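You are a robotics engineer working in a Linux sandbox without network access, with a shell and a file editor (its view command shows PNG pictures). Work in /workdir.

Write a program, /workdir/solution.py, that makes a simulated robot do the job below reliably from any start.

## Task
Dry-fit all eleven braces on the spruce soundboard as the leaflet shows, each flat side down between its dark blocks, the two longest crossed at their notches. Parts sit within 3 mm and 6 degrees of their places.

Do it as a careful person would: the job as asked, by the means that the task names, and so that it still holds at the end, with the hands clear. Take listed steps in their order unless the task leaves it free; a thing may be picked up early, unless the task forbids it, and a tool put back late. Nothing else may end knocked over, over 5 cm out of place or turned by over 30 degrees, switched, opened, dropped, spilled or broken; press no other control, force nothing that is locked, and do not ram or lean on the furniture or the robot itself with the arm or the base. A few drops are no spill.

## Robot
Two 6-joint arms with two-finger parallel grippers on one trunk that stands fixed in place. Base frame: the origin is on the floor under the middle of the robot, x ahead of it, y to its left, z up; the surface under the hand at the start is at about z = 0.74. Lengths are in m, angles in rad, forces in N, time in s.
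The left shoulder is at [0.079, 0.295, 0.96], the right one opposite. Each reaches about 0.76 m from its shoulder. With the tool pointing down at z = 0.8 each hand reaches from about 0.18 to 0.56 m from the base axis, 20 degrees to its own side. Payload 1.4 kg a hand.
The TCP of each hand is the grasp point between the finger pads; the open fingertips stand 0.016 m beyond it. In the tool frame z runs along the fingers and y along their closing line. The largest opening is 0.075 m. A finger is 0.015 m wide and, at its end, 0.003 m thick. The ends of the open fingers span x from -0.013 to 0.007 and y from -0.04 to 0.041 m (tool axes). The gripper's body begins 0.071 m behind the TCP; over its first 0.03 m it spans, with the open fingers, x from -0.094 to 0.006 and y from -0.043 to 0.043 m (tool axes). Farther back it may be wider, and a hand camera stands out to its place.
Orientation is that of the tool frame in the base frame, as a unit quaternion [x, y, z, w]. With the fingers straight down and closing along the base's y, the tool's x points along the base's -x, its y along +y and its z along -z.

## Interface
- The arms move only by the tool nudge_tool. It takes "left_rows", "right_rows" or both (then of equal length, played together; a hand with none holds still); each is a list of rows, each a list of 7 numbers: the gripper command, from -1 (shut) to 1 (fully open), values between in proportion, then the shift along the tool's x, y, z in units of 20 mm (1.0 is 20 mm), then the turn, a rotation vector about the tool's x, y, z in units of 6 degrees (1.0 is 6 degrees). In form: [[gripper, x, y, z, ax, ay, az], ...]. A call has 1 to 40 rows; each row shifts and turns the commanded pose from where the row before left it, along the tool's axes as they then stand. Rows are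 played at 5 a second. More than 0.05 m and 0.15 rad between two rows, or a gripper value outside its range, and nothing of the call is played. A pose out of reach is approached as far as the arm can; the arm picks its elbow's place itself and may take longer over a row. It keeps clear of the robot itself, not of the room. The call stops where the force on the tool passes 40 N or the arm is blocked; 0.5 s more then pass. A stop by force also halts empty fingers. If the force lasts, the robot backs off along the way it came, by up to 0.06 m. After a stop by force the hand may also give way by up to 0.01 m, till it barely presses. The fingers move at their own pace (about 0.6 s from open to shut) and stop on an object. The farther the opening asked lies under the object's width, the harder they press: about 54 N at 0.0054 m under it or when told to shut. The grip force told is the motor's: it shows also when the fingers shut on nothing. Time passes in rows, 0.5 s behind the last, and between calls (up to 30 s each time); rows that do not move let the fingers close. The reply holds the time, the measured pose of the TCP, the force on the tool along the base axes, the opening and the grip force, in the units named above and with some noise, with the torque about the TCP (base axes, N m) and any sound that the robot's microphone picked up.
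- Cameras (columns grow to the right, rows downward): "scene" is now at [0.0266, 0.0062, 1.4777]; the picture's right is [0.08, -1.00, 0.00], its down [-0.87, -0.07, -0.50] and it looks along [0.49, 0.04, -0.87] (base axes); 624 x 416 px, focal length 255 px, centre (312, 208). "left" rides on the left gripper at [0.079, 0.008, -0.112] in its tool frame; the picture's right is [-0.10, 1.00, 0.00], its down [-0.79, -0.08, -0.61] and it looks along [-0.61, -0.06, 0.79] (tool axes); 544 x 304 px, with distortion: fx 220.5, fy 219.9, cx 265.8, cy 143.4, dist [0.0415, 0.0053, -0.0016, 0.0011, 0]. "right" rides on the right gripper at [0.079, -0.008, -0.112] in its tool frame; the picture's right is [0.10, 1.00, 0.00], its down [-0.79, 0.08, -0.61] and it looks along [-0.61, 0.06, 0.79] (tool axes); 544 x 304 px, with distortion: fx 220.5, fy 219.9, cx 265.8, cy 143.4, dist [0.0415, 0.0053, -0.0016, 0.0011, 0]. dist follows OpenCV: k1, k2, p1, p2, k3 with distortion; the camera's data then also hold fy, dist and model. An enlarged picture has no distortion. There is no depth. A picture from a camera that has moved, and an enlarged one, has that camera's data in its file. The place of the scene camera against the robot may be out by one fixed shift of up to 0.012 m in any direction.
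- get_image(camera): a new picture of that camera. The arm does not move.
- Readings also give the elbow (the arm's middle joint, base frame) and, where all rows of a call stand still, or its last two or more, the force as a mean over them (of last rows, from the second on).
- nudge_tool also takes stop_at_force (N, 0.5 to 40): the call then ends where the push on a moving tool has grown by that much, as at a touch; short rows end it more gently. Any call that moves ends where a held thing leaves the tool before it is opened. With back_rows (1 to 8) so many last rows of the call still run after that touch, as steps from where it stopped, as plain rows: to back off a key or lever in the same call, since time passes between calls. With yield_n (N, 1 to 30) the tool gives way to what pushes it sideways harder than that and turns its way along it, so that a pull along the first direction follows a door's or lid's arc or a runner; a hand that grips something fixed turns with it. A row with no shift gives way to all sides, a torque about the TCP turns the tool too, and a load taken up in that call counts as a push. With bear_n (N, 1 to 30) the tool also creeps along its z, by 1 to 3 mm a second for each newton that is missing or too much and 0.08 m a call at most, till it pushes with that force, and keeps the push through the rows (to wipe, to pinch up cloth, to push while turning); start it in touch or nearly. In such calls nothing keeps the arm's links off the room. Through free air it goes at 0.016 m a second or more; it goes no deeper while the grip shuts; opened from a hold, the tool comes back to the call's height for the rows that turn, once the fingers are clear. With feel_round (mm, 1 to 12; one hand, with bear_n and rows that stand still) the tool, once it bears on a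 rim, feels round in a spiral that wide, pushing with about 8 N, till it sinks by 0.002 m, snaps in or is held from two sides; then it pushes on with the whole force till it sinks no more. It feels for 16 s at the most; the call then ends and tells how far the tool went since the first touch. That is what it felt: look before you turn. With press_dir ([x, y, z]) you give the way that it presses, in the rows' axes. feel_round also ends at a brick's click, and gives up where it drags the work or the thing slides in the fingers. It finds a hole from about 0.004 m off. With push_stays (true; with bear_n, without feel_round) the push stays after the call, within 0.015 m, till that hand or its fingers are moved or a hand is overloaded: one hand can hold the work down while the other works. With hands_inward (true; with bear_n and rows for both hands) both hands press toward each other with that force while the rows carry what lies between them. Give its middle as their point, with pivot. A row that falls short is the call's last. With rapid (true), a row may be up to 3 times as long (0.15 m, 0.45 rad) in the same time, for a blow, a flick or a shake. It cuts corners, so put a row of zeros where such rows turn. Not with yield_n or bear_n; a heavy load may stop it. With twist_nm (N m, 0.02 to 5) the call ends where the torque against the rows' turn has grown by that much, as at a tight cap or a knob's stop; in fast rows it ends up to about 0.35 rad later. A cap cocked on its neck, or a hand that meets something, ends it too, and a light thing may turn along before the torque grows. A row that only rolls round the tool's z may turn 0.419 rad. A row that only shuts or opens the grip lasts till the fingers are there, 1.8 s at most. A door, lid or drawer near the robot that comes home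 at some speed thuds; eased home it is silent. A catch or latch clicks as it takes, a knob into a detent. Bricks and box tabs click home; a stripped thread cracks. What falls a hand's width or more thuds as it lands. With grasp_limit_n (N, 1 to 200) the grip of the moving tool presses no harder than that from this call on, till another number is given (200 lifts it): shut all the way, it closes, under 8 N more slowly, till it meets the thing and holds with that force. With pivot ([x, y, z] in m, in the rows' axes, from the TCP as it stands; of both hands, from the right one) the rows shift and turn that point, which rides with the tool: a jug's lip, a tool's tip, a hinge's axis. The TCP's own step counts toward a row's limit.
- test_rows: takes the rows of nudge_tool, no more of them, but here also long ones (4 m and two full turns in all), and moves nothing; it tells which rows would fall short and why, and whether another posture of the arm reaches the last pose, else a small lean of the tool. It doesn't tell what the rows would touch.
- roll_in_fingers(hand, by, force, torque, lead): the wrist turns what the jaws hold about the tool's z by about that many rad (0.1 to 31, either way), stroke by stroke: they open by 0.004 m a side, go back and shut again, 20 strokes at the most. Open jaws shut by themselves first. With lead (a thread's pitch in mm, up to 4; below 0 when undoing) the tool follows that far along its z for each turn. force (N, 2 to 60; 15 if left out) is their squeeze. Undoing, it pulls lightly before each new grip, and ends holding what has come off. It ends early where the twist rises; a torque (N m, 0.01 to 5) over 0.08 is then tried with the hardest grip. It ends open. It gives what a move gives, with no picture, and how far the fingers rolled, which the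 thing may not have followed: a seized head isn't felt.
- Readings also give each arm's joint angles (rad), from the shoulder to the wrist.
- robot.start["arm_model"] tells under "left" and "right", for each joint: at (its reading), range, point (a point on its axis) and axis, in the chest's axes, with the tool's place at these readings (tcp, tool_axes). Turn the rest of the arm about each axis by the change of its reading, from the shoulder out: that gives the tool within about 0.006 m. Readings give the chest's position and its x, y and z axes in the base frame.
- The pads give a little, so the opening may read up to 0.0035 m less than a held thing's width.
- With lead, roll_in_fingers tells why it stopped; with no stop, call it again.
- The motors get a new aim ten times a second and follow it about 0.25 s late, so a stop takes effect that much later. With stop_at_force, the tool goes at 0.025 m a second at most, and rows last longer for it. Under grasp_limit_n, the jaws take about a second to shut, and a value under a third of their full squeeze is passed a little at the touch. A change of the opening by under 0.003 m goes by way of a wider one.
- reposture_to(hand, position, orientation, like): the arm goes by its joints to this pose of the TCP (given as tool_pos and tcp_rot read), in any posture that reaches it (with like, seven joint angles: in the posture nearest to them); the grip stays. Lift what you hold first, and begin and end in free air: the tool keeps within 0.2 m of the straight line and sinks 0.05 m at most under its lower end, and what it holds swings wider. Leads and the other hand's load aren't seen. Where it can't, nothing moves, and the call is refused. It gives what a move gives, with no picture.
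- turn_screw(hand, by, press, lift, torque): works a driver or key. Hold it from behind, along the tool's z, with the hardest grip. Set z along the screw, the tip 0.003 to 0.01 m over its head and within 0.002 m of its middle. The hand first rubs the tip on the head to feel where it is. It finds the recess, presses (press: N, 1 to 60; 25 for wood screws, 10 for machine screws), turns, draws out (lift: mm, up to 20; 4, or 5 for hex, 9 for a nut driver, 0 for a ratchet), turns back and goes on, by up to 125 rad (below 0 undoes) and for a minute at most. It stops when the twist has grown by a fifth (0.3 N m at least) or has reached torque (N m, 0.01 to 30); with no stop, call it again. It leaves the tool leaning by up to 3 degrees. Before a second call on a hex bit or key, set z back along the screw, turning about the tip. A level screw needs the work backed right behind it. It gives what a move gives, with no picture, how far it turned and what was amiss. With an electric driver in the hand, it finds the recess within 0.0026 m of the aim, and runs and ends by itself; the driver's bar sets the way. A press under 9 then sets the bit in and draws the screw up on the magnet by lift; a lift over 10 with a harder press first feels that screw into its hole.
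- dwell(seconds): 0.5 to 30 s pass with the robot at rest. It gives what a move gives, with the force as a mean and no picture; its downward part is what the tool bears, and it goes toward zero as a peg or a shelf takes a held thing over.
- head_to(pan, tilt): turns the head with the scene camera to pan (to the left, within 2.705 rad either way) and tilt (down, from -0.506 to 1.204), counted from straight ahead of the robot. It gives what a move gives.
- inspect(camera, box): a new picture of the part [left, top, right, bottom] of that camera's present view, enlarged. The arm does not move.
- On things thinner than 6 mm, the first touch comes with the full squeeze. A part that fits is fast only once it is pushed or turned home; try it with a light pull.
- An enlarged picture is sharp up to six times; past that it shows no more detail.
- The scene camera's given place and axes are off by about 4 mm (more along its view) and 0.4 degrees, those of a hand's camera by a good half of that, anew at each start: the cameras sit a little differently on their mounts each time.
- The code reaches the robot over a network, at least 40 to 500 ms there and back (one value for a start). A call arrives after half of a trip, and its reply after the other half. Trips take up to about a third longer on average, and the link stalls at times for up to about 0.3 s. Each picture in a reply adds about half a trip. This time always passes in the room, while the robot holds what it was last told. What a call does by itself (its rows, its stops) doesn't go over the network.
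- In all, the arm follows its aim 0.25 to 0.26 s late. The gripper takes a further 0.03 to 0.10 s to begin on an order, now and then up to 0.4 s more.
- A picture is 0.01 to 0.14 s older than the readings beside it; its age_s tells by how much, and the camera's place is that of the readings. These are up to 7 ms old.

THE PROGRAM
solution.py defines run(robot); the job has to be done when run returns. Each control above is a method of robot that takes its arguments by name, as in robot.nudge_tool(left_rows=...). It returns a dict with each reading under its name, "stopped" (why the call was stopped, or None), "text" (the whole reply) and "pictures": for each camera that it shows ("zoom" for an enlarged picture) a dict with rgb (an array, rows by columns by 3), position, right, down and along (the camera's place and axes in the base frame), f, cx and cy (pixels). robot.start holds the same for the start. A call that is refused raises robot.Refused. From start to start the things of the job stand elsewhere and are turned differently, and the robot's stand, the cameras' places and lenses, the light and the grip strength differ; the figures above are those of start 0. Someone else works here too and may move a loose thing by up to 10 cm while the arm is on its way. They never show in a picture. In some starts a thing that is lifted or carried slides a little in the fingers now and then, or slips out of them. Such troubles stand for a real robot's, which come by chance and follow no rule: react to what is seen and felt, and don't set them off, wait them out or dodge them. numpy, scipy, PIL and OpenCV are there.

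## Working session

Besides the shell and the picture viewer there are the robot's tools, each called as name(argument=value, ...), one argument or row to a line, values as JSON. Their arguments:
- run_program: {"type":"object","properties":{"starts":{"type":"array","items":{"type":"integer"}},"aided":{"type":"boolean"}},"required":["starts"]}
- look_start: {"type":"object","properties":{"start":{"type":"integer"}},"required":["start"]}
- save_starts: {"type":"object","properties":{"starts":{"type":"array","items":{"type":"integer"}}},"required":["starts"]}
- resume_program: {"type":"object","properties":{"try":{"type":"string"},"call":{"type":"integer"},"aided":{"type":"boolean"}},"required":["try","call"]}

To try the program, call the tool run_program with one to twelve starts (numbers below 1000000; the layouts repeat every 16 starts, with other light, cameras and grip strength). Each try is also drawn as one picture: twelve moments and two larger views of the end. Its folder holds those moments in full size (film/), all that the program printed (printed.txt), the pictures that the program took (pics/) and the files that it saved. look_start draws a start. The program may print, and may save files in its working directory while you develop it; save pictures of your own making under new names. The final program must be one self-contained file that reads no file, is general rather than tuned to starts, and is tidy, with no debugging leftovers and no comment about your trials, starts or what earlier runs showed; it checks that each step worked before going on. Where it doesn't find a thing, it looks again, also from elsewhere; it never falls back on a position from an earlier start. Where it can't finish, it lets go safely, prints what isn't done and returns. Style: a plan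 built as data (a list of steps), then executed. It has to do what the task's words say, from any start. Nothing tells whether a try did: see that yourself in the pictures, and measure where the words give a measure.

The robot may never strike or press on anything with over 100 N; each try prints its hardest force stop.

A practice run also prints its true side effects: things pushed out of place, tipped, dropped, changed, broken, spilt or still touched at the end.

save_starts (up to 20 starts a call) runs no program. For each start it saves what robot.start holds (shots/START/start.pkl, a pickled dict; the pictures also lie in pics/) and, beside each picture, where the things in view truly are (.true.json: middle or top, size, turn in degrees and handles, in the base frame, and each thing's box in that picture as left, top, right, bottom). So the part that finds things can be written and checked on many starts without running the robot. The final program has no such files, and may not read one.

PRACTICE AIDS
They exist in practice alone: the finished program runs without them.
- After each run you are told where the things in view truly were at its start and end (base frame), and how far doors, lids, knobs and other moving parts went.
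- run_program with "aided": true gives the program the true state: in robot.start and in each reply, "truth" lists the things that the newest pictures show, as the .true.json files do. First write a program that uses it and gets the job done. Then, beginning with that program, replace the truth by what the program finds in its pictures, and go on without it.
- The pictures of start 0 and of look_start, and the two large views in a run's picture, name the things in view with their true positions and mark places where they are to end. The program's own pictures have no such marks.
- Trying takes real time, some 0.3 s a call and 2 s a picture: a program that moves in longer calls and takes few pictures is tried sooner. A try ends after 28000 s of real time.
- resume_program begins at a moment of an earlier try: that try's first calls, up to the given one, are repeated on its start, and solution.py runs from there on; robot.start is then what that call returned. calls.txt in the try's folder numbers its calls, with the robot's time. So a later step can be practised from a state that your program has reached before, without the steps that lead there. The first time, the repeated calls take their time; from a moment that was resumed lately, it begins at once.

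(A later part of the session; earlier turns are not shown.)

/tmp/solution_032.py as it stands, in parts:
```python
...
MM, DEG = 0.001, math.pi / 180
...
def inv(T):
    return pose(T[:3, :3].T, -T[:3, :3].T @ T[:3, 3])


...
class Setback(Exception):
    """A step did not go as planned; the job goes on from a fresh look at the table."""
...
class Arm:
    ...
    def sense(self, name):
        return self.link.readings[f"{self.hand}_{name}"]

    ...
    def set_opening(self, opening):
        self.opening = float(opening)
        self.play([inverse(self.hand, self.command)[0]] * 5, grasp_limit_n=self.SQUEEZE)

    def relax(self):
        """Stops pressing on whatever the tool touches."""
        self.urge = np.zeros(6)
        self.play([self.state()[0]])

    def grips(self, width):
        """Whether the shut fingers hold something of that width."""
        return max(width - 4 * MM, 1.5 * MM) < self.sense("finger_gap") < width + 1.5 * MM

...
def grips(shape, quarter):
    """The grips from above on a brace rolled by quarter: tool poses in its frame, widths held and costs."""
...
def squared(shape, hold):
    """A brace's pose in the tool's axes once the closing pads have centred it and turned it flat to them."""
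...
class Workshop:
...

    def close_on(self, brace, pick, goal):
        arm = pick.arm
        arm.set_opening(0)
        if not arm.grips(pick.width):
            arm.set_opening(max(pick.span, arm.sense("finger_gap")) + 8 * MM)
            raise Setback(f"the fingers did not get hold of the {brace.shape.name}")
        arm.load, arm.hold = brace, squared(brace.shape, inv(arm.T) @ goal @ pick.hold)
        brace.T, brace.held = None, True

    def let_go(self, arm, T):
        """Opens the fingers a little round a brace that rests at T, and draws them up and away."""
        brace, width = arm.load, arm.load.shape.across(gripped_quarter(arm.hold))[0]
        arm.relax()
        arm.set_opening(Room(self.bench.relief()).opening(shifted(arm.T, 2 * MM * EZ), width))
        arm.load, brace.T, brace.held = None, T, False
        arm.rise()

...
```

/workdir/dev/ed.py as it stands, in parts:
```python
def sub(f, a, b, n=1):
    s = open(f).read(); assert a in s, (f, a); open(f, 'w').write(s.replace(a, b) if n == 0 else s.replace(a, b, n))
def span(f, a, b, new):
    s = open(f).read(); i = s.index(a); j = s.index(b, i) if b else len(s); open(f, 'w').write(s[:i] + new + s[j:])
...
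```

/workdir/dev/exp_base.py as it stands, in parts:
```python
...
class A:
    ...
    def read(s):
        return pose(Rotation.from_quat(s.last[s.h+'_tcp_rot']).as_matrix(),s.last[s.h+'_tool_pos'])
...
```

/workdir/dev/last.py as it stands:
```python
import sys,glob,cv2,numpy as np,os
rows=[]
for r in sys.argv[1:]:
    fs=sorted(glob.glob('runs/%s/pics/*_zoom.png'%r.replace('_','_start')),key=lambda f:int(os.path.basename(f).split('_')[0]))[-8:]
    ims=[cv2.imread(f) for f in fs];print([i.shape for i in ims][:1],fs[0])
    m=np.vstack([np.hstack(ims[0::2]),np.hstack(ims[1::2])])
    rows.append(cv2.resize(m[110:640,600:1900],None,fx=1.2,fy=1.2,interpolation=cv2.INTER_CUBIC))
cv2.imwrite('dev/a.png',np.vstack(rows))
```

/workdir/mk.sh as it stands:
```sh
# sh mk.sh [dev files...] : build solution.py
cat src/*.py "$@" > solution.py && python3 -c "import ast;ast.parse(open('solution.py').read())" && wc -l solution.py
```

```bash
cd /workdir && cp /tmp/solution_032.py solution.py && ls runs | tail -2 && grep -n "FINGERTIP =\|PAD_POINT =\|def finger_solids" -A7 src/*.py | head -60; grep -n "class Room" -A62 src/f_plan.py
```

```text
033_start213
034_start213
src/a_kin.py:160:PAD_POINT = np.array([0, 0, 0.010])  # Where the pads bear on a brace, in the tool's axes.
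src/a_kin.py:161:FINGERTIP = PAD[:, 2].max() * EZ
src/a_kin.py-162-
src/a_kin.py-163-
src/a_kin.py-164-def box(low, high):
src/a_kin.py-165-    return np.array([[x, y, z] for x in (low[0], high[0]) for y in (low[1], high[1]) for z in (low[2], high[2])])
src/a_kin.py-166-
src/a_kin.py-167-
src/a_kin.py:168:def finger_solids(gap):
src/a_kin.py-169-    """Both fingers as convex slices, in the tool's axes."""
src/a_kin.py-170-    return [np.array([[x, side * (gap / 2 + outer * thick), z] for x, z, thick in FINGER[[i, i + 1, -2 - i, -1 - i]]
src/a_kin.py-171-                      for outer in (0, 1)]) for i in range(len(FINGER) // 2 - 1) for side in (-1, 1)]
src/a_kin.py-172-
src/a_kin.py-173-
src/a_kin.py-174-PALM = box((-0.096, -0.047, -0.135), (0.008, 0.047, -0.062))
src/a_kin.py-175-HAND_CAMERA = apply(pose(rot(-0.66 * EY), (0.09, 0, -0.126)), box((-0.014, -0.022, -0.013), (0.014, 0.022, 0.013)))
130:class Room:
131-    """Tells where a hand fits among the things on the table."""
132-    RIM = np.vstack([np.linspace(a, b, 5) for a, b in zip(FINGER, FINGER[1:])])
133-    FINGERS = np.array([(x, side * (1e-6 + outer * thick), z) for x, z, thick in RIM
134-                        for outer in (0, 1) for side in (-1, 1)])
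135-    HAND = filled(HAND_SOLIDS)
136-
137-    def __init__(self, relief):
138-        self.relief, self.near, self.far = relief, relief.widened(MM), relief.widened(12 * MM)
139-
140-    def fingers_fit(self, poses, gaps):
141-        points = apply_each(poses, self.FINGERS + np.reshape(gaps, (-1, 1, 1)) / 2 * np.sign(self.FINGERS) * EY)
142-        return (points[..., 2] > self.near.at(points) - MM).all(1)
143-
144-    def fits(self, poses, gaps):
145-        points = apply_each(poses, self.HAND)
146-        return (points[..., 2] > self.far.at(points) + 4 * MM).all(1) & self.fingers_fit(poses, gaps)
147-
148-    def play(self, poses, widths):
149-        """For tool poses round things of these widths: the index of the largest play that the fingers can have."""
150-        wider = [self.fingers_fit(poses, widths + 2 * play) for play in PLAYS[1:]]
151-        return np.cumprod(wider, 0).sum(0) * self.fits(poses, widths)
152-
153-    def opening(self, T, width):
154-        return width + 2 * PLAYS[max(self.play(T[None], width)[0], 1)]
155-
156-    def admits(self, arm, T, gap):
157-        """Whether a tool pose will do, if only just."""
158-        in_reach = arm.model.strain(inv(arm.drift) @ T, ArmModel.WORKING) < np.inf
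159-        return in_reach and self.fits(shifted(T, MM * EZ)[None], gap)[0]
160-
161-    def effort(self, arm, poses, widths):
162-        """What speaks against each of these tool poses; infinite where the hand cannot get or does not fit."""
163-        effort = arm.model.strain(poses)
164-        able = np.isfinite(effort)
165-        effort[able] += PLAY_COSTS[self.play(poses[able], np.broadcast_to(widths, len(poses))[able])]
166-        return effort
167-
168-
169-Step = collections.namedtuple("Step", "action details")  # A method of Workshop, and its arguments.
170-Option = collections.namedtuple("Option", "cost steps")
171-Pick = collections.namedtuple("Pick", "cost arm ready span grip width hold")
172-Pick.__doc__ = """The tool's poses in the brace's frame, open round a span and shut on a width, and the hold it gets."""
173-
174-
175-class Planner:
176-    """Chooses the steps that bring one brace into its slot or nearer to it; without a slot, out of the way."""
177-    REGRIP_COST, HAND_OVER_COST, NUDGE_COST, DETOUR_COST, RIGHTING_COST = 1.2, 3.0, 4.0, 9.0, 25.0
178-    RUN_UPS = (18 * MM, 0), (13 * MM, 0.5), (9 * MM, 1.5)  # Before a nudge, and what speaks against each.
179-    GIVING, TAKING = cKDTree(swept_by_hand(10)), swept_by_hand(2)
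180-
181-    def __init__(self, arms, bench, brace, slot, random, whim=0.0):
182-        self.arms, self.bench, self.brace, self.shape, self.random = arms, bench, brace, brace.shape, random
183-        self.whim = whim  # How much chance has a say, so that a choice that has failed is not made again and again.
184-        self.room, self.crowded = Room(bench.relief(without=brace)), Room(bench.relief())
185-        self.seats = [] if slot is None else slot.seats(bench.soundboard)
186-
187-    def from_table(self):
188-        """The best way on from where the brace lies, or None."""
189-        picks = self.picks(self.brace.T) or self.picks(self.brace.T, ROLLS)
190-        doubt = picks[0].cost + 2 * self.brace.attempts if picks else np.inf
191-        if doubt > self.NUDGE_COST:
192-            nudge = self.nudge()
```

```bash
cd /workdir && cat > solution.py <<'EOF'
def show(tag, r):
    print(tag, (r.get('stopped') or '')[:40], *[r['left_' + k] for k in ('tool_pos', 'ft_force', 'finger_gap', 'grasp_force')])
def run(robot):
    show('start', robot.start)
    for gap in (0.010, 0.0):
        r = robot.nudge_tool(left_rows=[[round(2 * gap / 0.075 - 1, 2), 0, 0, 0, 0, 0, 0]] * 5, grasp_limit_n=25); show(gap, r)
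EOF
```

```text
(no output)
```

resume_program(
  try="032_start213",
  call=696,
)

```text
start 213: the program ran to its end; ended at 1445 s after 2 calls; force stops 0; side effects: br finger a1 is still touched; picture: runs/035_start213/film.png
truly, at the start (base frame, m): long cross brace middle [0.5, 0.389, 0.758], turned 0.0 degrees; thick shoulder bar middle [0.39, 0.534, 0.748], turned -9.0 degrees; short finger brace middle [0.373, 0.437, 0.756], turned -178.0 degrees; short tone bar middle [0.765, 0.442, 0.746], turned -77.0 degrees; long finger brace middle [0.478, 0.472, 0.756], turned 22.0 degrees; long finger brace middle [0.388, 0.485, 0.756], turned 0.0 degrees; short cross brace middle [0.505, -0.198, 0.758], turned 2.0 degrees; long tone bar middle [0.695, -0.244, 0.755], turned -20.0 degrees; short finger brace middle [0.394, -0.228, 0.756], turned 175.0 degrees; medium tone bar middle [0.434, -0.366, 0.753], turned -66.0 degrees; flat neck graft middle [0.573, -0.334, 0.75], turned 171.0 degrees; black brace board middle [0.507, -0.246, 0.747], turned -88.0 degrees; grey brace board middle [0.5, 0.437, 0.747], turned -90.0 degrees
truly, at the end (base frame, m): long cross brace middle [0.48, 0.084, 0.768], turned -135.0 degrees; thick shoulder bar middle [0.505, 0.248, 0.768], turned 0.0 degrees; short finger brace middle [0.373, 0.437, 0.756], turned -178.0 degrees; short tone bar middle [0.524, -0.086, 0.766], turned -172.0 degrees; long finger brace middle [0.478, 0.472, 0.756], turned 22.0 degrees; long finger brace middle [0.388, 0.484, 0.756], turned 0.0 degrees; short cross brace middle [0.524, 0.09, 0.768], turned -45.0 degrees; long tone bar middle [0.496, -0.013, 0.767], turned 8.0 degrees; short finger brace middle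 [0.394, -0.228, 0.756], turned 175.0 degrees; medium tone bar middle [0.525, -0.05, 0.767], turned 8.0 degrees; flat neck graft middle [0.505, 0.288, 0.764], turned 0.0 degrees; grey brace board middle [0.5, 0.437, 0.747], turned -90.0 degrees; spruce soundboard middle [0.505, 0.1, 0.752], turned -90.0 degrees
start  [0.3804, 0.4846, 0.7672] [0.0, -1.3, 0.1] 0.0254 0.0
0.01  [0.3803, 0.4848, 0.7672] [-0.5, -0.3, -0.1] 0.0106 0.0
0.0  [0.3802, 0.485, 0.7672] [0.0, 0.4, 0.4] 0.0054 24.1
```

```bash
cd /workdir && cp /tmp/solution_032.py solution.py && grep -n "^PLAYS\|^PLAY_COSTS\|^ROLLS" src/*.py; cat dev/ed.py; grep -n "Pick(" src/*.py
```

```text
src/f_plan.py:8:ROLLS = np.outer([8, 16, 24, 28, 32, 40], [1, -1]).ravel() * DEG
src/f_plan.py:9:PLAYS = np.array([0, 2.5, 4.5, 7, 10]) * MM  # Room between a brace and each open finger ...
src/f_plan.py:10:PLAY_COSTS = np.array([np.inf, 2.0, 0.5, 0.1, 0])  # ... and what speaks against having no more.
def sub(f, a, b, n=1):
    s = open(f).read(); assert a in s, (f, a); open(f, 'w').write(s.replace(a, b) if n == 0 else s.replace(a, b, n))
def span(f, a, b, new):
    s = open(f).read(); i = s.index(a); j = s.index(b, i) if b else len(s); open(f, 'w').write(s[:i] + new + s[j:])
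A,B,C,D,E,F,G=['src/%s.py'%n for n in 'a_kin b_fit c_shapes d_survey e_arm f_plan g_work'.split()]
src/f_plan.py:234:            found += [Pick(totals[i], arm, ready[i], widths[i] + wider, shut[i], widths[i], inv(G[i]))
src/f_plan.py:304:                step = Step("hand_over", (giver, T, Pick(0, taker, G[i], widths[i], G[i], widths[i], inv(G[i]))))
```

```bash
cd /workdir && python3 - <<'EOF'
exec(open('dev/ed.py').read())
sub(E, '''    def relax(self):''', '''    def shut(self, width):
        """Shuts the fingers on a thing of that width: first nearly, so that they meet it without a run-up."""
        if self.opening > width + 8 * MM:
            self.set_opening(width + 4 * MM)
        self.set_opening(0)

    def relax(self):''')
span(G, '    def close_on(self', '    def let_go(self', '''    def close_on(self, brace, pick, goal):
        """Shuts the fingers on a brace. Even if that is stopped, they end either holding it or open again."""
        arm, met = pick.arm, pick.arm.T
        try:
            arm.shut(pick.span)
            met = arm.T
        finally:
            if arm.grips(pick.width):
                arm.load, arm.hold = brace, squared(brace.shape, inv(met) @ goal @ pick.hold)
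                brace.T, brace.held = None, True
            else:
                arm.set_opening(max(pick.span, arm.sense("finger_gap")) + 8 * MM)
        if arm.load is None:
            raise Setback(f"the fingers did not get hold of the {brace.shape.name}")

''')
EOF
sh mk.sh && awk 'length>120' solution.py; diff /tmp/solution_032.py solution.py; rm -rf runs/032_*/pics
```

```text
2411 solution.py
1319a1320,1325
>     def shut(self, width):
>         """Shuts the fingers on a thing of that width: first nearly, so that they meet it without a run-up."""
>         if self.opening > width + 8 * MM:
>             self.set_opening(width + 4 * MM)
>         self.set_opening(0)
> 
2194,2197c2200,2211
<         arm = pick.arm
<         arm.set_opening(0)
<         if not arm.grips(pick.width):
<             arm.set_opening(max(pick.span, arm.sense("finger_gap")) + 8 * MM)
---
>         """Shuts the fingers on a brace. Even if that is stopped, they end either holding it or open again."""
>         arm, met = pick.arm, pick.arm.T
>         try:
>             arm.shut(pick.span)
>             met = arm.T
>         finally:
>             if arm.grips(pick.width):
>                 arm.load, arm.hold = brace, squared(brace.shape, inv(met) @ goal @ pick.hold)
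>                 brace.T, brace.held = None, True
>             else:
>                 arm.set_opening(max(pick.span, arm.sense("finger_gap")) + 8 * MM)
>         if arm.load is None:
2199,2200d2212
<         arm.load, arm.hold = brace, squared(brace.shape, inv(arm.T) @ goal @ pick.hold)
<         brace.T, brace.held = None, True
```

run_program(
  starts=[220,221,222,223,229,245,224,227,231,232,234,235],
)

```text
start 220: the program ran to its end; ended at 1957 s after 965 calls; force stops 0; side effects: none; picture: runs/036_start220/film.png
truly, at the start (base frame, m): long cross brace middle [0.486, 0.238, 0.758], turned 0.0 degrees; thick shoulder bar middle [0.378, 0.201, 0.746], turned 0.0 degrees; short finger brace middle [0.371, 0.285, 0.756], turned 0.0 degrees; short tone bar middle [0.39, 0.395, 0.746], turned -18.0 degrees; long finger brace middle [0.476, 0.334, 0.756], turned 0.0 degrees; long finger brace middle [0.374, 0.333, 0.756], turned 0.0 degrees; short cross brace middle [0.531, -0.358, 0.758], turned -5.0 degrees; long tone bar middle [0.588, -0.412, 0.757], turned -5.0 degrees; short finger brace middle [0.422, -0.396, 0.756], turned -5.0 degrees; medium tone bar middle [0.367, -0.487, 0.743], turned 135.0 degrees; flat neck graft middle [0.399, -0.305, 0.744], turned -179.0 degrees; spruce soundboard middle [0.505, -0.05, 0.752], turned -90.0 degrees; black brace board middle [0.526, -0.406, 0.747], turned -95.0 degrees; grey brace board middle [0.486, 0.286, 0.747], turned -90.0 degrees
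truly, at the end (base frame, m): long cross brace middle [0.479, -0.068, 0.768], turned -135.0 degrees; thick shoulder bar middle [0.506, 0.098, 0.768], turned 180.0 degrees; short finger brace middle [0.401, -0.106, 0.766], turned -45.0 degrees; short tone bar middle [0.525, -0.236, 0.766], turned -172.0 degrees; long finger brace middle [0.43, -0.066, 0.766], turned -45.0 degrees; long finger brace middle [0.579, -0.067, 0.766], turned -135.0 degrees; short cross brace middle [0.524, -0.062, 0.768], turned -45.0 degrees; long tone bar middle [0.497, -0.163, 0.767], turned 8.0 degrees; short finger brace middle [0.608, -0.107, 0.766], turned 45.0 degrees; medium tone bar middle [0.524, -0.2, 0.767], turned -172.0 degrees; flat neck graft middle [0.505, 0.138, 0.764], turned 0.0 degrees; black brace board middle [0.526, -0.406, 0.747], turned -95.0 degrees
All eleven braces sit between their blocks.

start 221: the program ran to its end; ended at 1541 s after 860 calls; force stops 0; side effects: none; picture: runs/036_start221/film.png
truly, at the start (base frame, m): long cross brace middle [0.438, 0.302, 0.758], turned 3.0 degrees; thick shoulder bar middle [0.487, 0.352, 0.758], turned 3.0 degrees; short finger brace middle [0.331, 0.359, 0.756], turned 176.0 degrees; short tone bar middle [0.583, 0.429, 0.756], turned -7.0 degrees; long finger brace middle [0.423, 0.397, 0.756], turned 3.0 degrees; long finger brace middle [0.321, 0.392, 0.756], turned 3.0 degrees; short cross brace middle [0.449, -0.281, 0.758], turned 0.0 degrees; long tone bar middle [0.572, -0.39, 0.757], turned 137.0 degrees; short finger brace middle [0.344, -0.329, 0.756], turned 0.0 degrees; medium tone bar middle [0.467, -0.483, 0.747], turned 0.0 degrees; flat neck graft middle [0.3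, -0.45, 0.75], turned -80.0 degrees; grey brace board middle [0.435, 0.35, 0.747], turned -87.0 degrees; spruce soundboard middle [0.455, 0.0, 0.752], turned -90.0 degrees; black brace board middle [0.449, -0.329, 0.747], turned -90.0 degrees
truly, at the end (base frame, m): long cross brace middle [0.43, -0.018, 0.768], turned -135.0 degrees; thick shoulder bar middle [0.456, 0.148, 0.768], turned 0.0 degrees; short finger brace middle [0.35, -0.056, 0.766], turned 135.0 degrees; short tone bar middle [0.475, -0.186, 0.766], turned -172.0 degrees; long finger brace middle [0.38, -0.016, 0.766], turned -45.0 degrees; long finger brace middle [0.529, -0.017, 0.766], turned 45.0 degrees; short cross brace middle [0.474, -0.012, 0.768], turned -45.0 degrees; long tone bar middle [0.446, -0.113, 0.767], turned -172.0 degrees; medium tone bar middle [0.475, -0.15, 0.767], turned 8.0 degrees; flat neck graft middle [0.455, 0.188, 0.764], turned 180.0 degrees; grey brace board middle [0.435, 0.349, 0.747], turned -87.0 degrees; black brace board middle [0.449, -0.329, 0.747], turned -90.0 degrees
All eleven braces sit between their blocks.

start 222: the program ran to its end; ended at 1734 s after 866 calls; force stops 0; side effects: none; picture: runs/036_start222/film.png
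truly, at the start (base frame, m): long cross brace middle [0.452, 0.38, 0.758], turned -1.0 degrees; thick shoulder bar middle [0.505, 0.427, 0.758], turned -1.0 degrees; short finger brace middle [0.338, 0.43, 0.756], turned -1.0 degrees; short tone bar middle [0.521, 0.587, 0.746], turned 19.0 degrees; long finger brace middle [0.444, 0.476, 0.756], turned -1.0 degrees; long finger brace middle [0.342, 0.478, 0.756], turned -1.0 degrees; short cross brace middle [0.447, -0.181, 0.758], turned -1.0 degrees; long tone bar middle [0.508, -0.23, 0.757], turned -1.0 degrees; short finger brace middle [0.329, -0.241, 0.756], turned -153.0 degrees; medium tone bar middle [0.52, -0.363, 0.747], turned -38.0 degrees; flat neck graft middle [0.344, -0.356, 0.744], turned 27.0 degrees; grey brace board middle [0.453, 0.428, 0.747], turned -91.0 degrees; black brace board middle [0.446, -0.229, 0.747], turned -91.0 degrees; blue patch lead middle [0.588, -0.65, 0.743]
truly, at the end (base frame, m): long cross brace middle [0.43, 0.082, 0.768], turned -135.0 degrees; thick shoulder bar middle [0.455, 0.249, 0.768], turned 0.0 degrees; short finger brace middle [0.559, 0.044, 0.766], turned -135.0 degrees; short tone bar middle [0.474, -0.086, 0.766], turned 8.0 degrees; long finger brace middle [0.381, 0.083, 0.766], turned -45.0 degrees; long finger brace middle [0.529, 0.083, 0.766], turned -135.0 degrees; short cross brace middle [0.474, 0.088, 0.768], turned -45.0 degrees; long tone bar middle [0.447, -0.013, 0.767], turned 8.0 degrees; short finger brace middle [0.352, 0.044, 0.766], turned -45.0 degrees; medium tone bar middle [0.475, -0.05, 0.767], turned 8.0 degrees; flat neck graft middle [0.455, 0.288, 0.764], turned 180.0 degrees; grey brace board middle [0.453, 0.428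, 0.747], turned -91.0 degrees
setback: the short finger brace needs a new grip
All eleven braces sit between their blocks.

start 223: the program ran to its end; ended at 1501 s after 849 calls; force stops 0; side effects: none; picture: runs/036_start223/film.png
truly, at the start (base frame, m): long cross brace middle [0.401, 0.283, 0.758], turned -6.0 degrees; thick shoulder bar middle [0.458, 0.326, 0.758], turned -6.0 degrees; short finger brace middle [0.292, 0.343, 0.756], turned -6.0 degrees; short tone bar middle [0.49, 0.423, 0.753], turned 102.0 degrees; long finger brace middle [0.401, 0.38, 0.756], turned -6.0 degrees; long finger brace middle [0.315, 0.4, 0.756], turned -155.0 degrees; short cross brace middle [0.396, -0.281, 0.758], turned 4.0 degrees; long tone bar middle [0.546, -0.339, 0.757], turned -174.0 degrees; short finger brace middle [0.373, -0.335, 0.756], turned 111.0 degrees; medium tone bar middle [0.486, -0.428, 0.754], turned -118.0 degrees; flat neck graft middle [0.343, -0.453, 0.744], turned -3.0 degrees; spruce soundboard middle [0.405, 0.0, 0.752], turned -90.0 degrees; grey brace board middle [0.406, 0.331, 0.747], turned -96.0 degrees; black brace board middle [0.399, -0.329, 0.747], turned -86.0 degrees
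truly, at the end (base frame, m): long cross brace middle [0.38, -0.018, 0.768], turned -135.0 degrees; thick shoulder bar middle [0.405, 0.148, 0.768], turned 0.0 degrees; short finger brace middle [0.301, -0.057, 0.766], turned -45.0 degrees; short tone bar middle [0.425, -0.186, 0.766], turned 8.0 degrees; long finger brace middle [0.479, -0.017, 0.766], turned -135.0 degrees; long finger brace middle [0.33, -0.016, 0.766], turned 135.0 degrees; short cross brace middle [0.424, -0.012, 0.768], turned -45.0 degrees; long tone bar middle [0.396, -0.113, 0.767], turned -172.0 degrees; short finger brace middle [0.508, -0.057, 0.766], turned -135.0 degrees; medium tone bar middle [0.426, -0.15, 0.767], turned 8.0 degrees; flat neck graft middle [0.405, 0.188, 0.764], turned 180.0 degrees; grey brace board middle [0.406, 0.331, 0.747], turned -96.0 degrees; black brace board middle [0.399, -0.329, 0.747], turned -86.0 degrees; blue patch lead middle [0.538, -0.75, 0.743]
setback: the flat neck graft does not lie where it was
setback: the medium tone bar lies otherwise than it seemed
All eleven braces sit between their blocks.

start 229: the program ran to its end; ended at 1917 s after 925 calls; force stops 0; side effects: none; picture: runs/036_start229/film.png
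truly, at the start (base frame, m): long cross brace middle [0.5, 0.389, 0.758], turned 0.0 degrees; thick shoulder bar middle [0.39, 0.534, 0.748], turned -9.0 degrees; short finger brace middle [0.373, 0.437, 0.756], turned -178.0 degrees; short tone bar middle [0.765, 0.442, 0.746], turned -77.0 degrees; long finger brace middle [0.478, 0.472, 0.756], turned 22.0 degrees; long finger brace middle [0.388, 0.485, 0.756], turned 0.0 degrees; short cross brace middle [0.505, -0.198, 0.758], turned 2.0 degrees; long tone bar middle [0.695, -0.244, 0.755], turned -20.0 degrees; short finger brace middle [0.394, -0.228, 0.756], turned 175.0 degrees; medium tone bar middle [0.434, -0.366, 0.753], turned -66.0 degrees; flat neck graft middle [0.573, -0.334, 0.75], turned 171.0 degrees; grey brace board middle [0.5, 0.437, 0.747], turned -90.0 degrees; black brace board middle [0.507, -0.246, 0.747], turned -88.0 degrees
truly, at the end (base frame, m): long cross brace middle [0.48, 0.082, 0.768], turned -135.0 degrees; thick shoulder bar middle [0.506, 0.248, 0.768], turned 0.0 degrees; short finger brace middle [0.401, 0.045, 0.766], turned 135.0 degrees; short tone bar middle [0.524, -0.086, 0.766], turned 8.0 degrees; long finger brace middle [0.431, 0.083, 0.766], turned -45.0 degrees; long finger brace middle [0.579, 0.083, 0.766], turned 45.0 degrees; short cross brace middle [0.524, 0.089, 0.768], turned -45.0 degrees; long tone bar middle [0.496, -0.013, 0.767], turned 8.0 degrees; short finger brace middle [0.609, 0.044, 0.766], turned -135.0 degrees; medium tone bar middle [0.526, -0.05, 0.767], turned 8.0 degrees; flat neck graft middle [0.504, 0.288, 0.764], turned 0.0 degrees; grey brace board middle [0.5, 0.437, 0.747], turned -90.0 degrees
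All eleven braces sit between their blocks.

start 245: the program ran to its end; ended at 1753 s after 942 calls; force stops 0; side effects: none; picture: runs/036_start245/film.png
truly, at the start (base frame, m): long cross brace middle [0.5, 0.389, 0.758], turned 0.0 degrees; thick shoulder bar middle [0.39, 0.534, 0.748], turned -9.0 degrees; short finger brace middle [0.373, 0.437, 0.756], turned -178.0 degrees; short tone bar middle [0.766, 0.442, 0.746], turned -77.0 degrees; long finger brace middle [0.478, 0.472, 0.756], turned 22.0 degrees; long finger brace middle [0.388, 0.485, 0.756], turned 0.0 degrees; short cross brace middle [0.505, -0.198, 0.758], turned 2.0 degrees; long tone bar middle [0.694, -0.244, 0.755], turned -20.0 degrees; short finger brace middle [0.394, -0.228, 0.756], turned 175.0 degrees; medium tone bar middle [0.434, -0.366, 0.753], turned -66.0 degrees; flat neck graft middle [0.572, -0.334, 0.75], turned 171.0 degrees; grey brace board middle [0.5, 0.437, 0.747], turned -90.0 degrees; black brace board middle [0.507, -0.246, 0.747], turned -88.0 degrees; spruce soundboard middle [0.505, 0.1, 0.752], turned -90.0 degrees
truly, at the end (base frame, m): long cross brace middle [0.48, 0.082, 0.768], turned -135.0 degrees; thick shoulder bar middle [0.506, 0.248, 0.768], turned 0.0 degrees; short finger brace middle [0.401, 0.043, 0.766], turned 135.0 degrees; short tone bar middle [0.523, -0.086, 0.766], turned -172.0 degrees; long finger brace middle [0.429, 0.084, 0.766], turned -45.0 degrees; long finger brace middle [0.579, 0.083, 0.766], turned 45.0 degrees; short cross brace middle [0.524, 0.088, 0.768], turned -45.0 degrees; long tone bar middle [0.496, -0.014, 0.767], turned 8.0 degrees; short finger brace middle [0.609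, 0.043, 0.766], turned -135.0 degrees; medium tone bar middle [0.525, -0.05, 0.767], turned 8.0 degrees; flat neck graft middle [0.505, 0.288, 0.764], turned 0.0 degrees; grey brace board middle [0.5, 0.436, 0.747], turned -90.0 degrees
All eleven braces sit between their blocks.

start 224: the program ran to its end; ended at 1824 s after 814 calls; force stops 0; side effects: none; picture: runs/036_start224/film.png
truly, at the start (base frame, m): long cross brace middle [0.404, 0.364, 0.758], turned -5.0 degrees; thick shoulder bar middle [0.46, 0.407, 0.758], turned -5.0 degrees; short finger brace middle [0.294, 0.422, 0.756], turned -5.0 degrees; short tone bar middle [0.357, 0.528, 0.752], turned 84.0 degrees; long finger brace middle [0.403, 0.461, 0.756], turned -5.0 degrees; long finger brace middle [0.301, 0.47, 0.756], turned -5.0 degrees; short cross brace middle [0.387, -0.232, 0.758], turned -163.0 degrees; long tone bar middle [0.425, -0.423, 0.747], turned 152.0 degrees; short finger brace middle [0.295, -0.287, 0.756], turned 0.0 degrees; medium tone bar middle [0.59, -0.282, 0.753], turned 120.0 degrees; flat neck graft middle [0.312, -0.335, 0.754], turned 0.0 degrees; spruce soundboard middle [0.405, 0.05, 0.752], turned -90.0 degrees; grey brace board middle [0.408, 0.412, 0.747], turned -95.0 degrees; black brace board middle [0.4, -0.287, 0.747], turned -90.0 degrees; bracing leaflet middle [0.697, 0.024, 0.873], turned -91.0 degrees
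truly, at the end (base frame, m): long cross brace middle [0.379, 0.032, 0.768], turned -135.0 degrees; thick shoulder bar middle [0.405, 0.198, 0.768], turned 0.0 degrees; short finger brace middle [0.301, -0.006, 0.766], turned -45.0 degrees; short tone bar middle [0.423, -0.136, 0.766], turned 8.0 degrees; long finger brace middle [0.479, 0.034, 0.766], turned -135.0 degrees; long finger brace middle [0.331, 0.033, 0.766], turned -45.0 degrees; short cross brace middle [0.424, 0.038, 0.768], turned -45.0 degrees; long tone bar middle [0.397, -0.063, 0.767], turned -172.0 degrees; short finger brace middle [0.509, -0.007, 0.766], turned 45.0 degrees; medium tone bar middle [0.425, -0.1, 0.767], turned -172.0 degrees; flat neck graft middle [0.406, 0.238, 0.764], turned 180.0 degrees; grey brace board middle [0.408, 0.412, 0.747], turned -95.0 degrees; black brace board middle [0.4, -0.287, 0.747], turned -90.0 degrees; blue patch lead middle [0.538, -0.7, 0.743]
All eleven braces sit between their blocks.

start 227: the program ran to its end; ended at 2002 s after 1001 calls; force stops 0; side effects: none; picture: runs/036_start227/film.png
truly, at the start (base frame, m): long cross brace middle [0.546, 0.32, 0.758], turned 1.0 degrees; thick shoulder bar middle [0.664, 0.508, 0.748], turned -168.0 degrees; short finger brace middle [0.453, 0.358, 0.756], turned -118.0 degrees; short tone bar middle [0.406, 0.569, 0.746], turned -135.0 degrees; long finger brace middle [0.534, 0.416, 0.756], turned 1.0 degrees; long finger brace middle [0.432, 0.414, 0.756], turned 1.0 degrees; short cross brace middle [0.55, -0.239, 0.758], turned 0.0 degrees; long tone bar middle [0.55, -0.192, 0.747], turned 0.0 degrees; short finger brace middle [0.445, -0.287, 0.756],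 turned 0.0 degrees; medium tone bar middle [0.601, -0.432, 0.747], turned 42.0 degrees; flat neck graft middle [0.45, -0.428, 0.744], turned 80.0 degrees; black brace board middle [0.55, -0.287, 0.747], turned -90.0 degrees; grey brace board middle [0.545, 0.368, 0.747], turned -89.0 degrees
truly, at the end (base frame, m): long cross brace middle [0.53, 0.032, 0.768], turned -135.0 degrees; thick shoulder bar middle [0.556, 0.198, 0.768], turned -180.0 degrees; short finger brace middle [0.451, -0.007, 0.766], turned 135.0 degrees; short tone bar middle [0.573, -0.136, 0.766], turned 8.0 degrees; long finger brace middle [0.48, 0.034, 0.766], turned -45.0 degrees; long finger brace middle [0.629, 0.033, 0.766], turned -135.0 degrees; short cross brace middle [0.574, 0.038, 0.768], turned -45.0 degrees; long tone bar middle [0.546, -0.063, 0.767], turned 8.0 degrees; short finger brace middle [0.659, -0.007, 0.766], turned 45.0 degrees; medium tone bar middle [0.574, -0.1, 0.767], turned 8.0 degrees; flat neck graft middle [0.555, 0.238, 0.764], turned -180.0 degrees
setback: the flat neck graft needs a new grip
All eleven braces sit between their blocks.

start 231: the program ran to its end; ended at 2385 s after 1086 calls; force stops 0; side effects: none; picture: runs/036_start231/film.png
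truly, at the start (base frame, m): long cross brace middle [0.5, 0.342, 0.758], turned 10.0 degrees; thick shoulder bar middle [0.543, 0.399, 0.758], turned 10.0 degrees; short finger brace middle [0.378, 0.37, 0.756], turned 10.0 degrees; short tone bar middle [0.647, 0.491, 0.746], turned -57.0 degrees; long finger brace middle [0.488, 0.415, 0.753], turned 22.0 degrees; long finger brace middle [0.373, 0.418, 0.756], turned 10.0 degrees; short cross brace middle [0.483, -0.225, 0.758], turned -3.0 degrees; long tone bar middle [0.542, -0.276, 0.757], turned -3.0 degrees; short finger brace middle [0.375, -0.268, 0.756], turned -3.0 degrees; medium tone bar middle [0.391, -0.419, 0.747], turned 137.0 degrees; flat neck graft middle [0.556, -0.444, 0.744], turned 63.0 degrees; grey brace board middle [0.492, 0.39, 0.747], turned -80.0 degrees; black brace board middle [0.48, -0.273, 0.747], turned -93.0 degrees
truly, at the end (base frame, m): long cross brace middle [0.481, 0.04, 0.768], turned -134.0 degrees; thick shoulder bar middle [0.502, 0.206, 0.768], turned 1.0 degrees; short finger brace middle [0.403, -0.001, 0.766], turned -44.0 degrees; short tone bar middle [0.528, -0.128, 0.766], turned 9.0 degrees; long finger brace middle [0.431, 0.041, 0.766], turned 136.0 degrees; long finger brace middle [0.58, 0.043, 0.766], turned -134.0 degrees; short cross brace middle [0.525, 0.047, 0.768], turned -44.0 degrees; long tone bar middle [0.5, -0.055, 0.767], turned 9.0 degrees; short finger brace middle [0.61, 0.004, 0.766], turned 46.0 degrees; medium tone bar middle [0.529, -0.092, 0.767], turned -171.0 degrees; flat neck graft middle [0.502, 0.246, 0.764], turned -179.0 degrees; grey brace board middle [0.492, 0.389, 0.747], turned -80.0 degrees
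setback: stopped in row 23 (right hand): the held thing left the tool; the commanded pose is now the measured one
setback: the short tone bar does not lie where it was
setback: the long finger brace needs a new grip
All eleven braces sit between their blocks.

start 232: the program ran to its end; ended at 1717 s after 936 calls; force stops 0; side effects: none; picture: runs/036_start232/film.png
truly, at the start (base frame, m): long cross brace middle [0.5, 0.289, 0.758], turned 0.0 degrees; thick shoulder bar middle [0.491, 0.449, 0.748], turned 161.0 degrees; short finger brace middle [0.4, 0.322, 0.756], turned -34.0 degrees; short tone bar middle [0.609, 0.337, 0.756], turned -148.0 degrees; long finger brace middle [0.49, 0.385, 0.756], turned 0.0 degrees; long finger brace middle [0.409, 0.369, 0.756], turned 178.0 degrees; short cross brace middle [0.506, -0.288, 0.758], turned -2.0 degrees; long tone bar middle [0.411, -0.25, 0.743], turned 178.0 degrees; short finger brace middle [0.35, -0.339, 0.756], turned 160.0 degrees; medium tone bar middle [0.612, -0.374, 0.757], turned -157.0 degrees; flat neck graft middle [0.405, -0.439, 0.751], turned 80.0 degrees; black brace board middle [0.505, -0.336, 0.747], turned -92.0 degrees; spruce soundboard middle [0.505, 0.0, 0.752], turned -90.0 degrees; grey brace board middle [0.5, 0.337, 0.747], turned -90.0 degrees
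truly, at the end (base frame, m): long cross brace middle [0.48, -0.018, 0.768], turned -135.0 degrees; thick shoulder bar middle [0.506, 0.148, 0.768], turned 180.0 degrees; short finger brace middle [0.402, -0.057, 0.766], turned -45.0 degrees; short tone bar middle [0.525, -0.186, 0.766], turned 8.0 degrees; long finger brace middle [0.579, -0.017, 0.766], turned -135.0 degrees; long finger brace middle [0.431, -0.017, 0.766], turned 135.0 degrees; short cross brace middle [0.524, -0.012, 0.768], turned -45.0 degrees; long tone bar middle [0.496, -0.113, 0.767], turned 8.0 degrees; short finger brace middle [0.608, -0.057, 0.766], turned -135.0 degrees; medium tone bar middle [0.524, -0.15, 0.767], turned -172.0 degrees; flat neck graft middle [0.504, 0.187, 0.764], turned -180.0 degrees; grey brace board middle [0.5, 0.337, 0.747], turned -90.0 degrees; black brace board middle [0.505, -0.336, 0.747], turned -92.0 degrees
All eleven braces sit between their blocks.

start 234: the program ran to its end; ended at 2342 s after 1173 calls; force stops 0; side effects: none; picture: runs/036_start234/film.png
truly, at the start (base frame, m): long cross brace middle [0.454, 0.356, 0.758], turned 11.0 degrees; thick shoulder bar middle [0.496, 0.413, 0.758], turned 11.0 degrees; short finger brace middle [0.332, 0.382, 0.756], turned 11.0 degrees; short tone bar middle [0.538, 0.542, 0.752], turned -58.0 degrees; long finger brace middle [0.426, 0.448, 0.756], turned 11.0 degrees; long finger brace middle [0.326, 0.429, 0.756], turned 11.0 degrees; short cross brace middle [0.45, -0.239, 0.758], turned 0.0 degrees; long tone bar middle [0.466, -0.195, 0.747], turned -180.0 degrees; short finger brace middle [0.319, -0.296, 0.756], turned 154.0 degrees; medium tone bar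 middle [0.35, -0.411, 0.747], turned -42.0 degrees; flat neck graft middle [0.53, -0.408, 0.744], turned -164.0 degrees; spruce soundboard middle [0.455, 0.05, 0.752], turned -90.0 degrees; black brace board middle [0.45, -0.287, 0.747], turned -90.0 degrees; grey brace board middle [0.445, 0.403, 0.747], turned -79.0 degrees
truly, at the end (base frame, m): long cross brace middle [0.43, 0.032, 0.768], turned -135.0 degrees; thick shoulder bar middle [0.455, 0.198, 0.768], turned 0.0 degrees; short finger brace middle [0.558, -0.007, 0.766], turned -135.0 degrees; short tone bar middle [0.474, -0.136, 0.766], turned 8.0 degrees; long finger brace middle [0.381, 0.033, 0.766], turned -45.0 degrees; long finger brace middle [0.529, 0.034, 0.766], turned -135.0 degrees; short cross brace middle [0.474, 0.038, 0.768], turned -45.0 degrees; long tone bar middle [0.448, -0.063, 0.767], turned -172.0 degrees; short finger brace middle [0.351, -0.007, 0.766], turned 135.0 degrees; medium tone bar middle [0.475, -0.1, 0.767], turned 8.0 degrees; flat neck graft middle [0.455, 0.238, 0.764], turned 0.0 degrees; grey brace board middle [0.445, 0.403, 0.747], turned -79.0 degrees; black brace board middle [0.45, -0.287, 0.747], turned -90.0 degrees
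setback: the short cross brace needs a new grip
setback: the short cross brace needs a new grip
setback: the short cross brace needs a new grip
setback: stopped in row 24 (left hand): the held thing left the tool; the commanded pose is now the measured one
setback: the short cross brace slipped out of the fingers
setback: the short cross brace does not lie where it was
All eleven braces sit between their blocks.

start 235: the program ran to its end; ended at 1707 s after 879 calls; force stops 0; side effects: none; picture: runs/036_start235/film.png
truly, at the start (base frame, m): long cross brace middle [0.495, 0.175, 0.758], turned -1.0 degrees; thick shoulder bar middle [0.478, 0.378, 0.748], turned -168.0 degrees; short finger brace middle [0.381, 0.225, 0.756], turned -1.0 degrees; short tone bar middle [0.432, 0.319, 0.746], turned -10.0 degrees; long finger brace middle [0.487, 0.271, 0.756], turned -1.0 degrees; long finger brace middle [0.385, 0.273, 0.756], turned -1.0 degrees; short cross brace middle [0.485, -0.38, 0.758], turned -169.0 degrees; long tone bar middle [0.685, -0.441, 0.747], turned -89.0 degrees; short finger brace middle [0.372, -0.437, 0.756], turned -6.0 degrees; medium tone bar middle [0.547, -0.546, 0.753], turned 48.0 degrees; flat neck graft middle [0.429, -0.635, 0.744], turned -73.0 degrees; grey brace board middle [0.496, 0.223, 0.747], turned -91.0 degrees; black brace board middle [0.5, -0.437, 0.747], turned -90.0 degrees
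truly, at the end (base frame, m): long cross brace middle [0.48, -0.118, 0.768], turned -135.0 degrees; thick shoulder bar middle [0.504, 0.048, 0.768], turned 180.0 degrees; short finger brace middle [0.401, -0.156, 0.766], turned -45.0 degrees; short tone bar middle [0.525, -0.286, 0.766], turned -172.0 degrees; long finger brace middle [0.579, -0.117, 0.766], turned -135.0 degrees; long finger brace middle [0.431, -0.116, 0.766], turned -45.0 degrees; short cross brace middle [0.524, -0.112, 0.768], turned -45.0 degrees; long tone bar middle [0.496, -0.213, 0.767], turned 8.0 degrees; short finger brace middle [0.608, -0.157, 0.766], turned 45.0 degrees; medium tone bar middle [0.525, -0.25, 0.767], turned 8.0 degrees; flat neck graft middle [0.505, 0.088, 0.764], turned 0.0 degrees; black brace board middle [0.5, -0.437, 0.747], turned -90.0 degrees
setback: the chosen grip on the medium tone bar does not fit
All eleven braces sit between their blocks.
```

```bash
cd /workdir && python3 dev/last.py 036_221 036_231 && python3 - <<'EOF'
import numpy as np
# rigid fit of 231's true end positions to the pattern of places
P=np.array([(-.0253,-.018),(0,.148),(-.104,-.0565),(.019,-.186),(-.0743,-.0167),(.0743,-.0167),(.019,-.0117),(-.0083,-.113),(.104,-.0565),(.02,-.15),(0,.188)])
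Q=np.array([(.481,.04),(.502,.206),(.403,-.001),(.528,-.128),(.431,.041),(.58,.043),(.525,.047),(.5,-.055),(.61,.004),(.529,-.092),(.502,.246)])
p,q=P@[1,1j],Q@[1,1j];r=np.vdot(p-p.mean(),q-q.mean());r/=abs(r);t=q.mean()-r*p.mean()
print('board',t,np.degrees(np.angle(r)),'resid mm',np.round(abs(q-r*p-t)*1e3,1))
for s in (231,234):
    L=[l.split() for l in open(f'runs/036_start{s}/calls.txt')]
    L=[l for l in L if len(l)>=4 and l[0].isdigit()];n=[l[3] for l in L]
    print(s,[L[i][:2] for i in range(len(n)-3) if n[i]=='reposture_to' and n[i+2]=='reposture_to' and n[i+1]=='nudge_tool'])
EOF
```

```text
[(416, 624, 3)] runs/036_start221/pics/910_zoom.png
[(416, 624, 3)] runs/036_start231/pics/1148_zoom.png
board (0.5055147643852362+0.058139758804359676j) 1.177856554043722 resid mm [0.6 0.5 0.6 0.7 1.2 0.1 0.3 0.5 0.7 0.7 0.4]
231 [['4', '3.8'], ['6', '10.4'], ['292', '678.9'], ['294', '681.0'], ['634', '1423.7']]
234 [['4', '3.0'], ['192', '393.9'], ['245', '512.3'], ['315', '661.3'], ['362', '771.0'], ['384', '800.7'], ['413', '858.5']]
```

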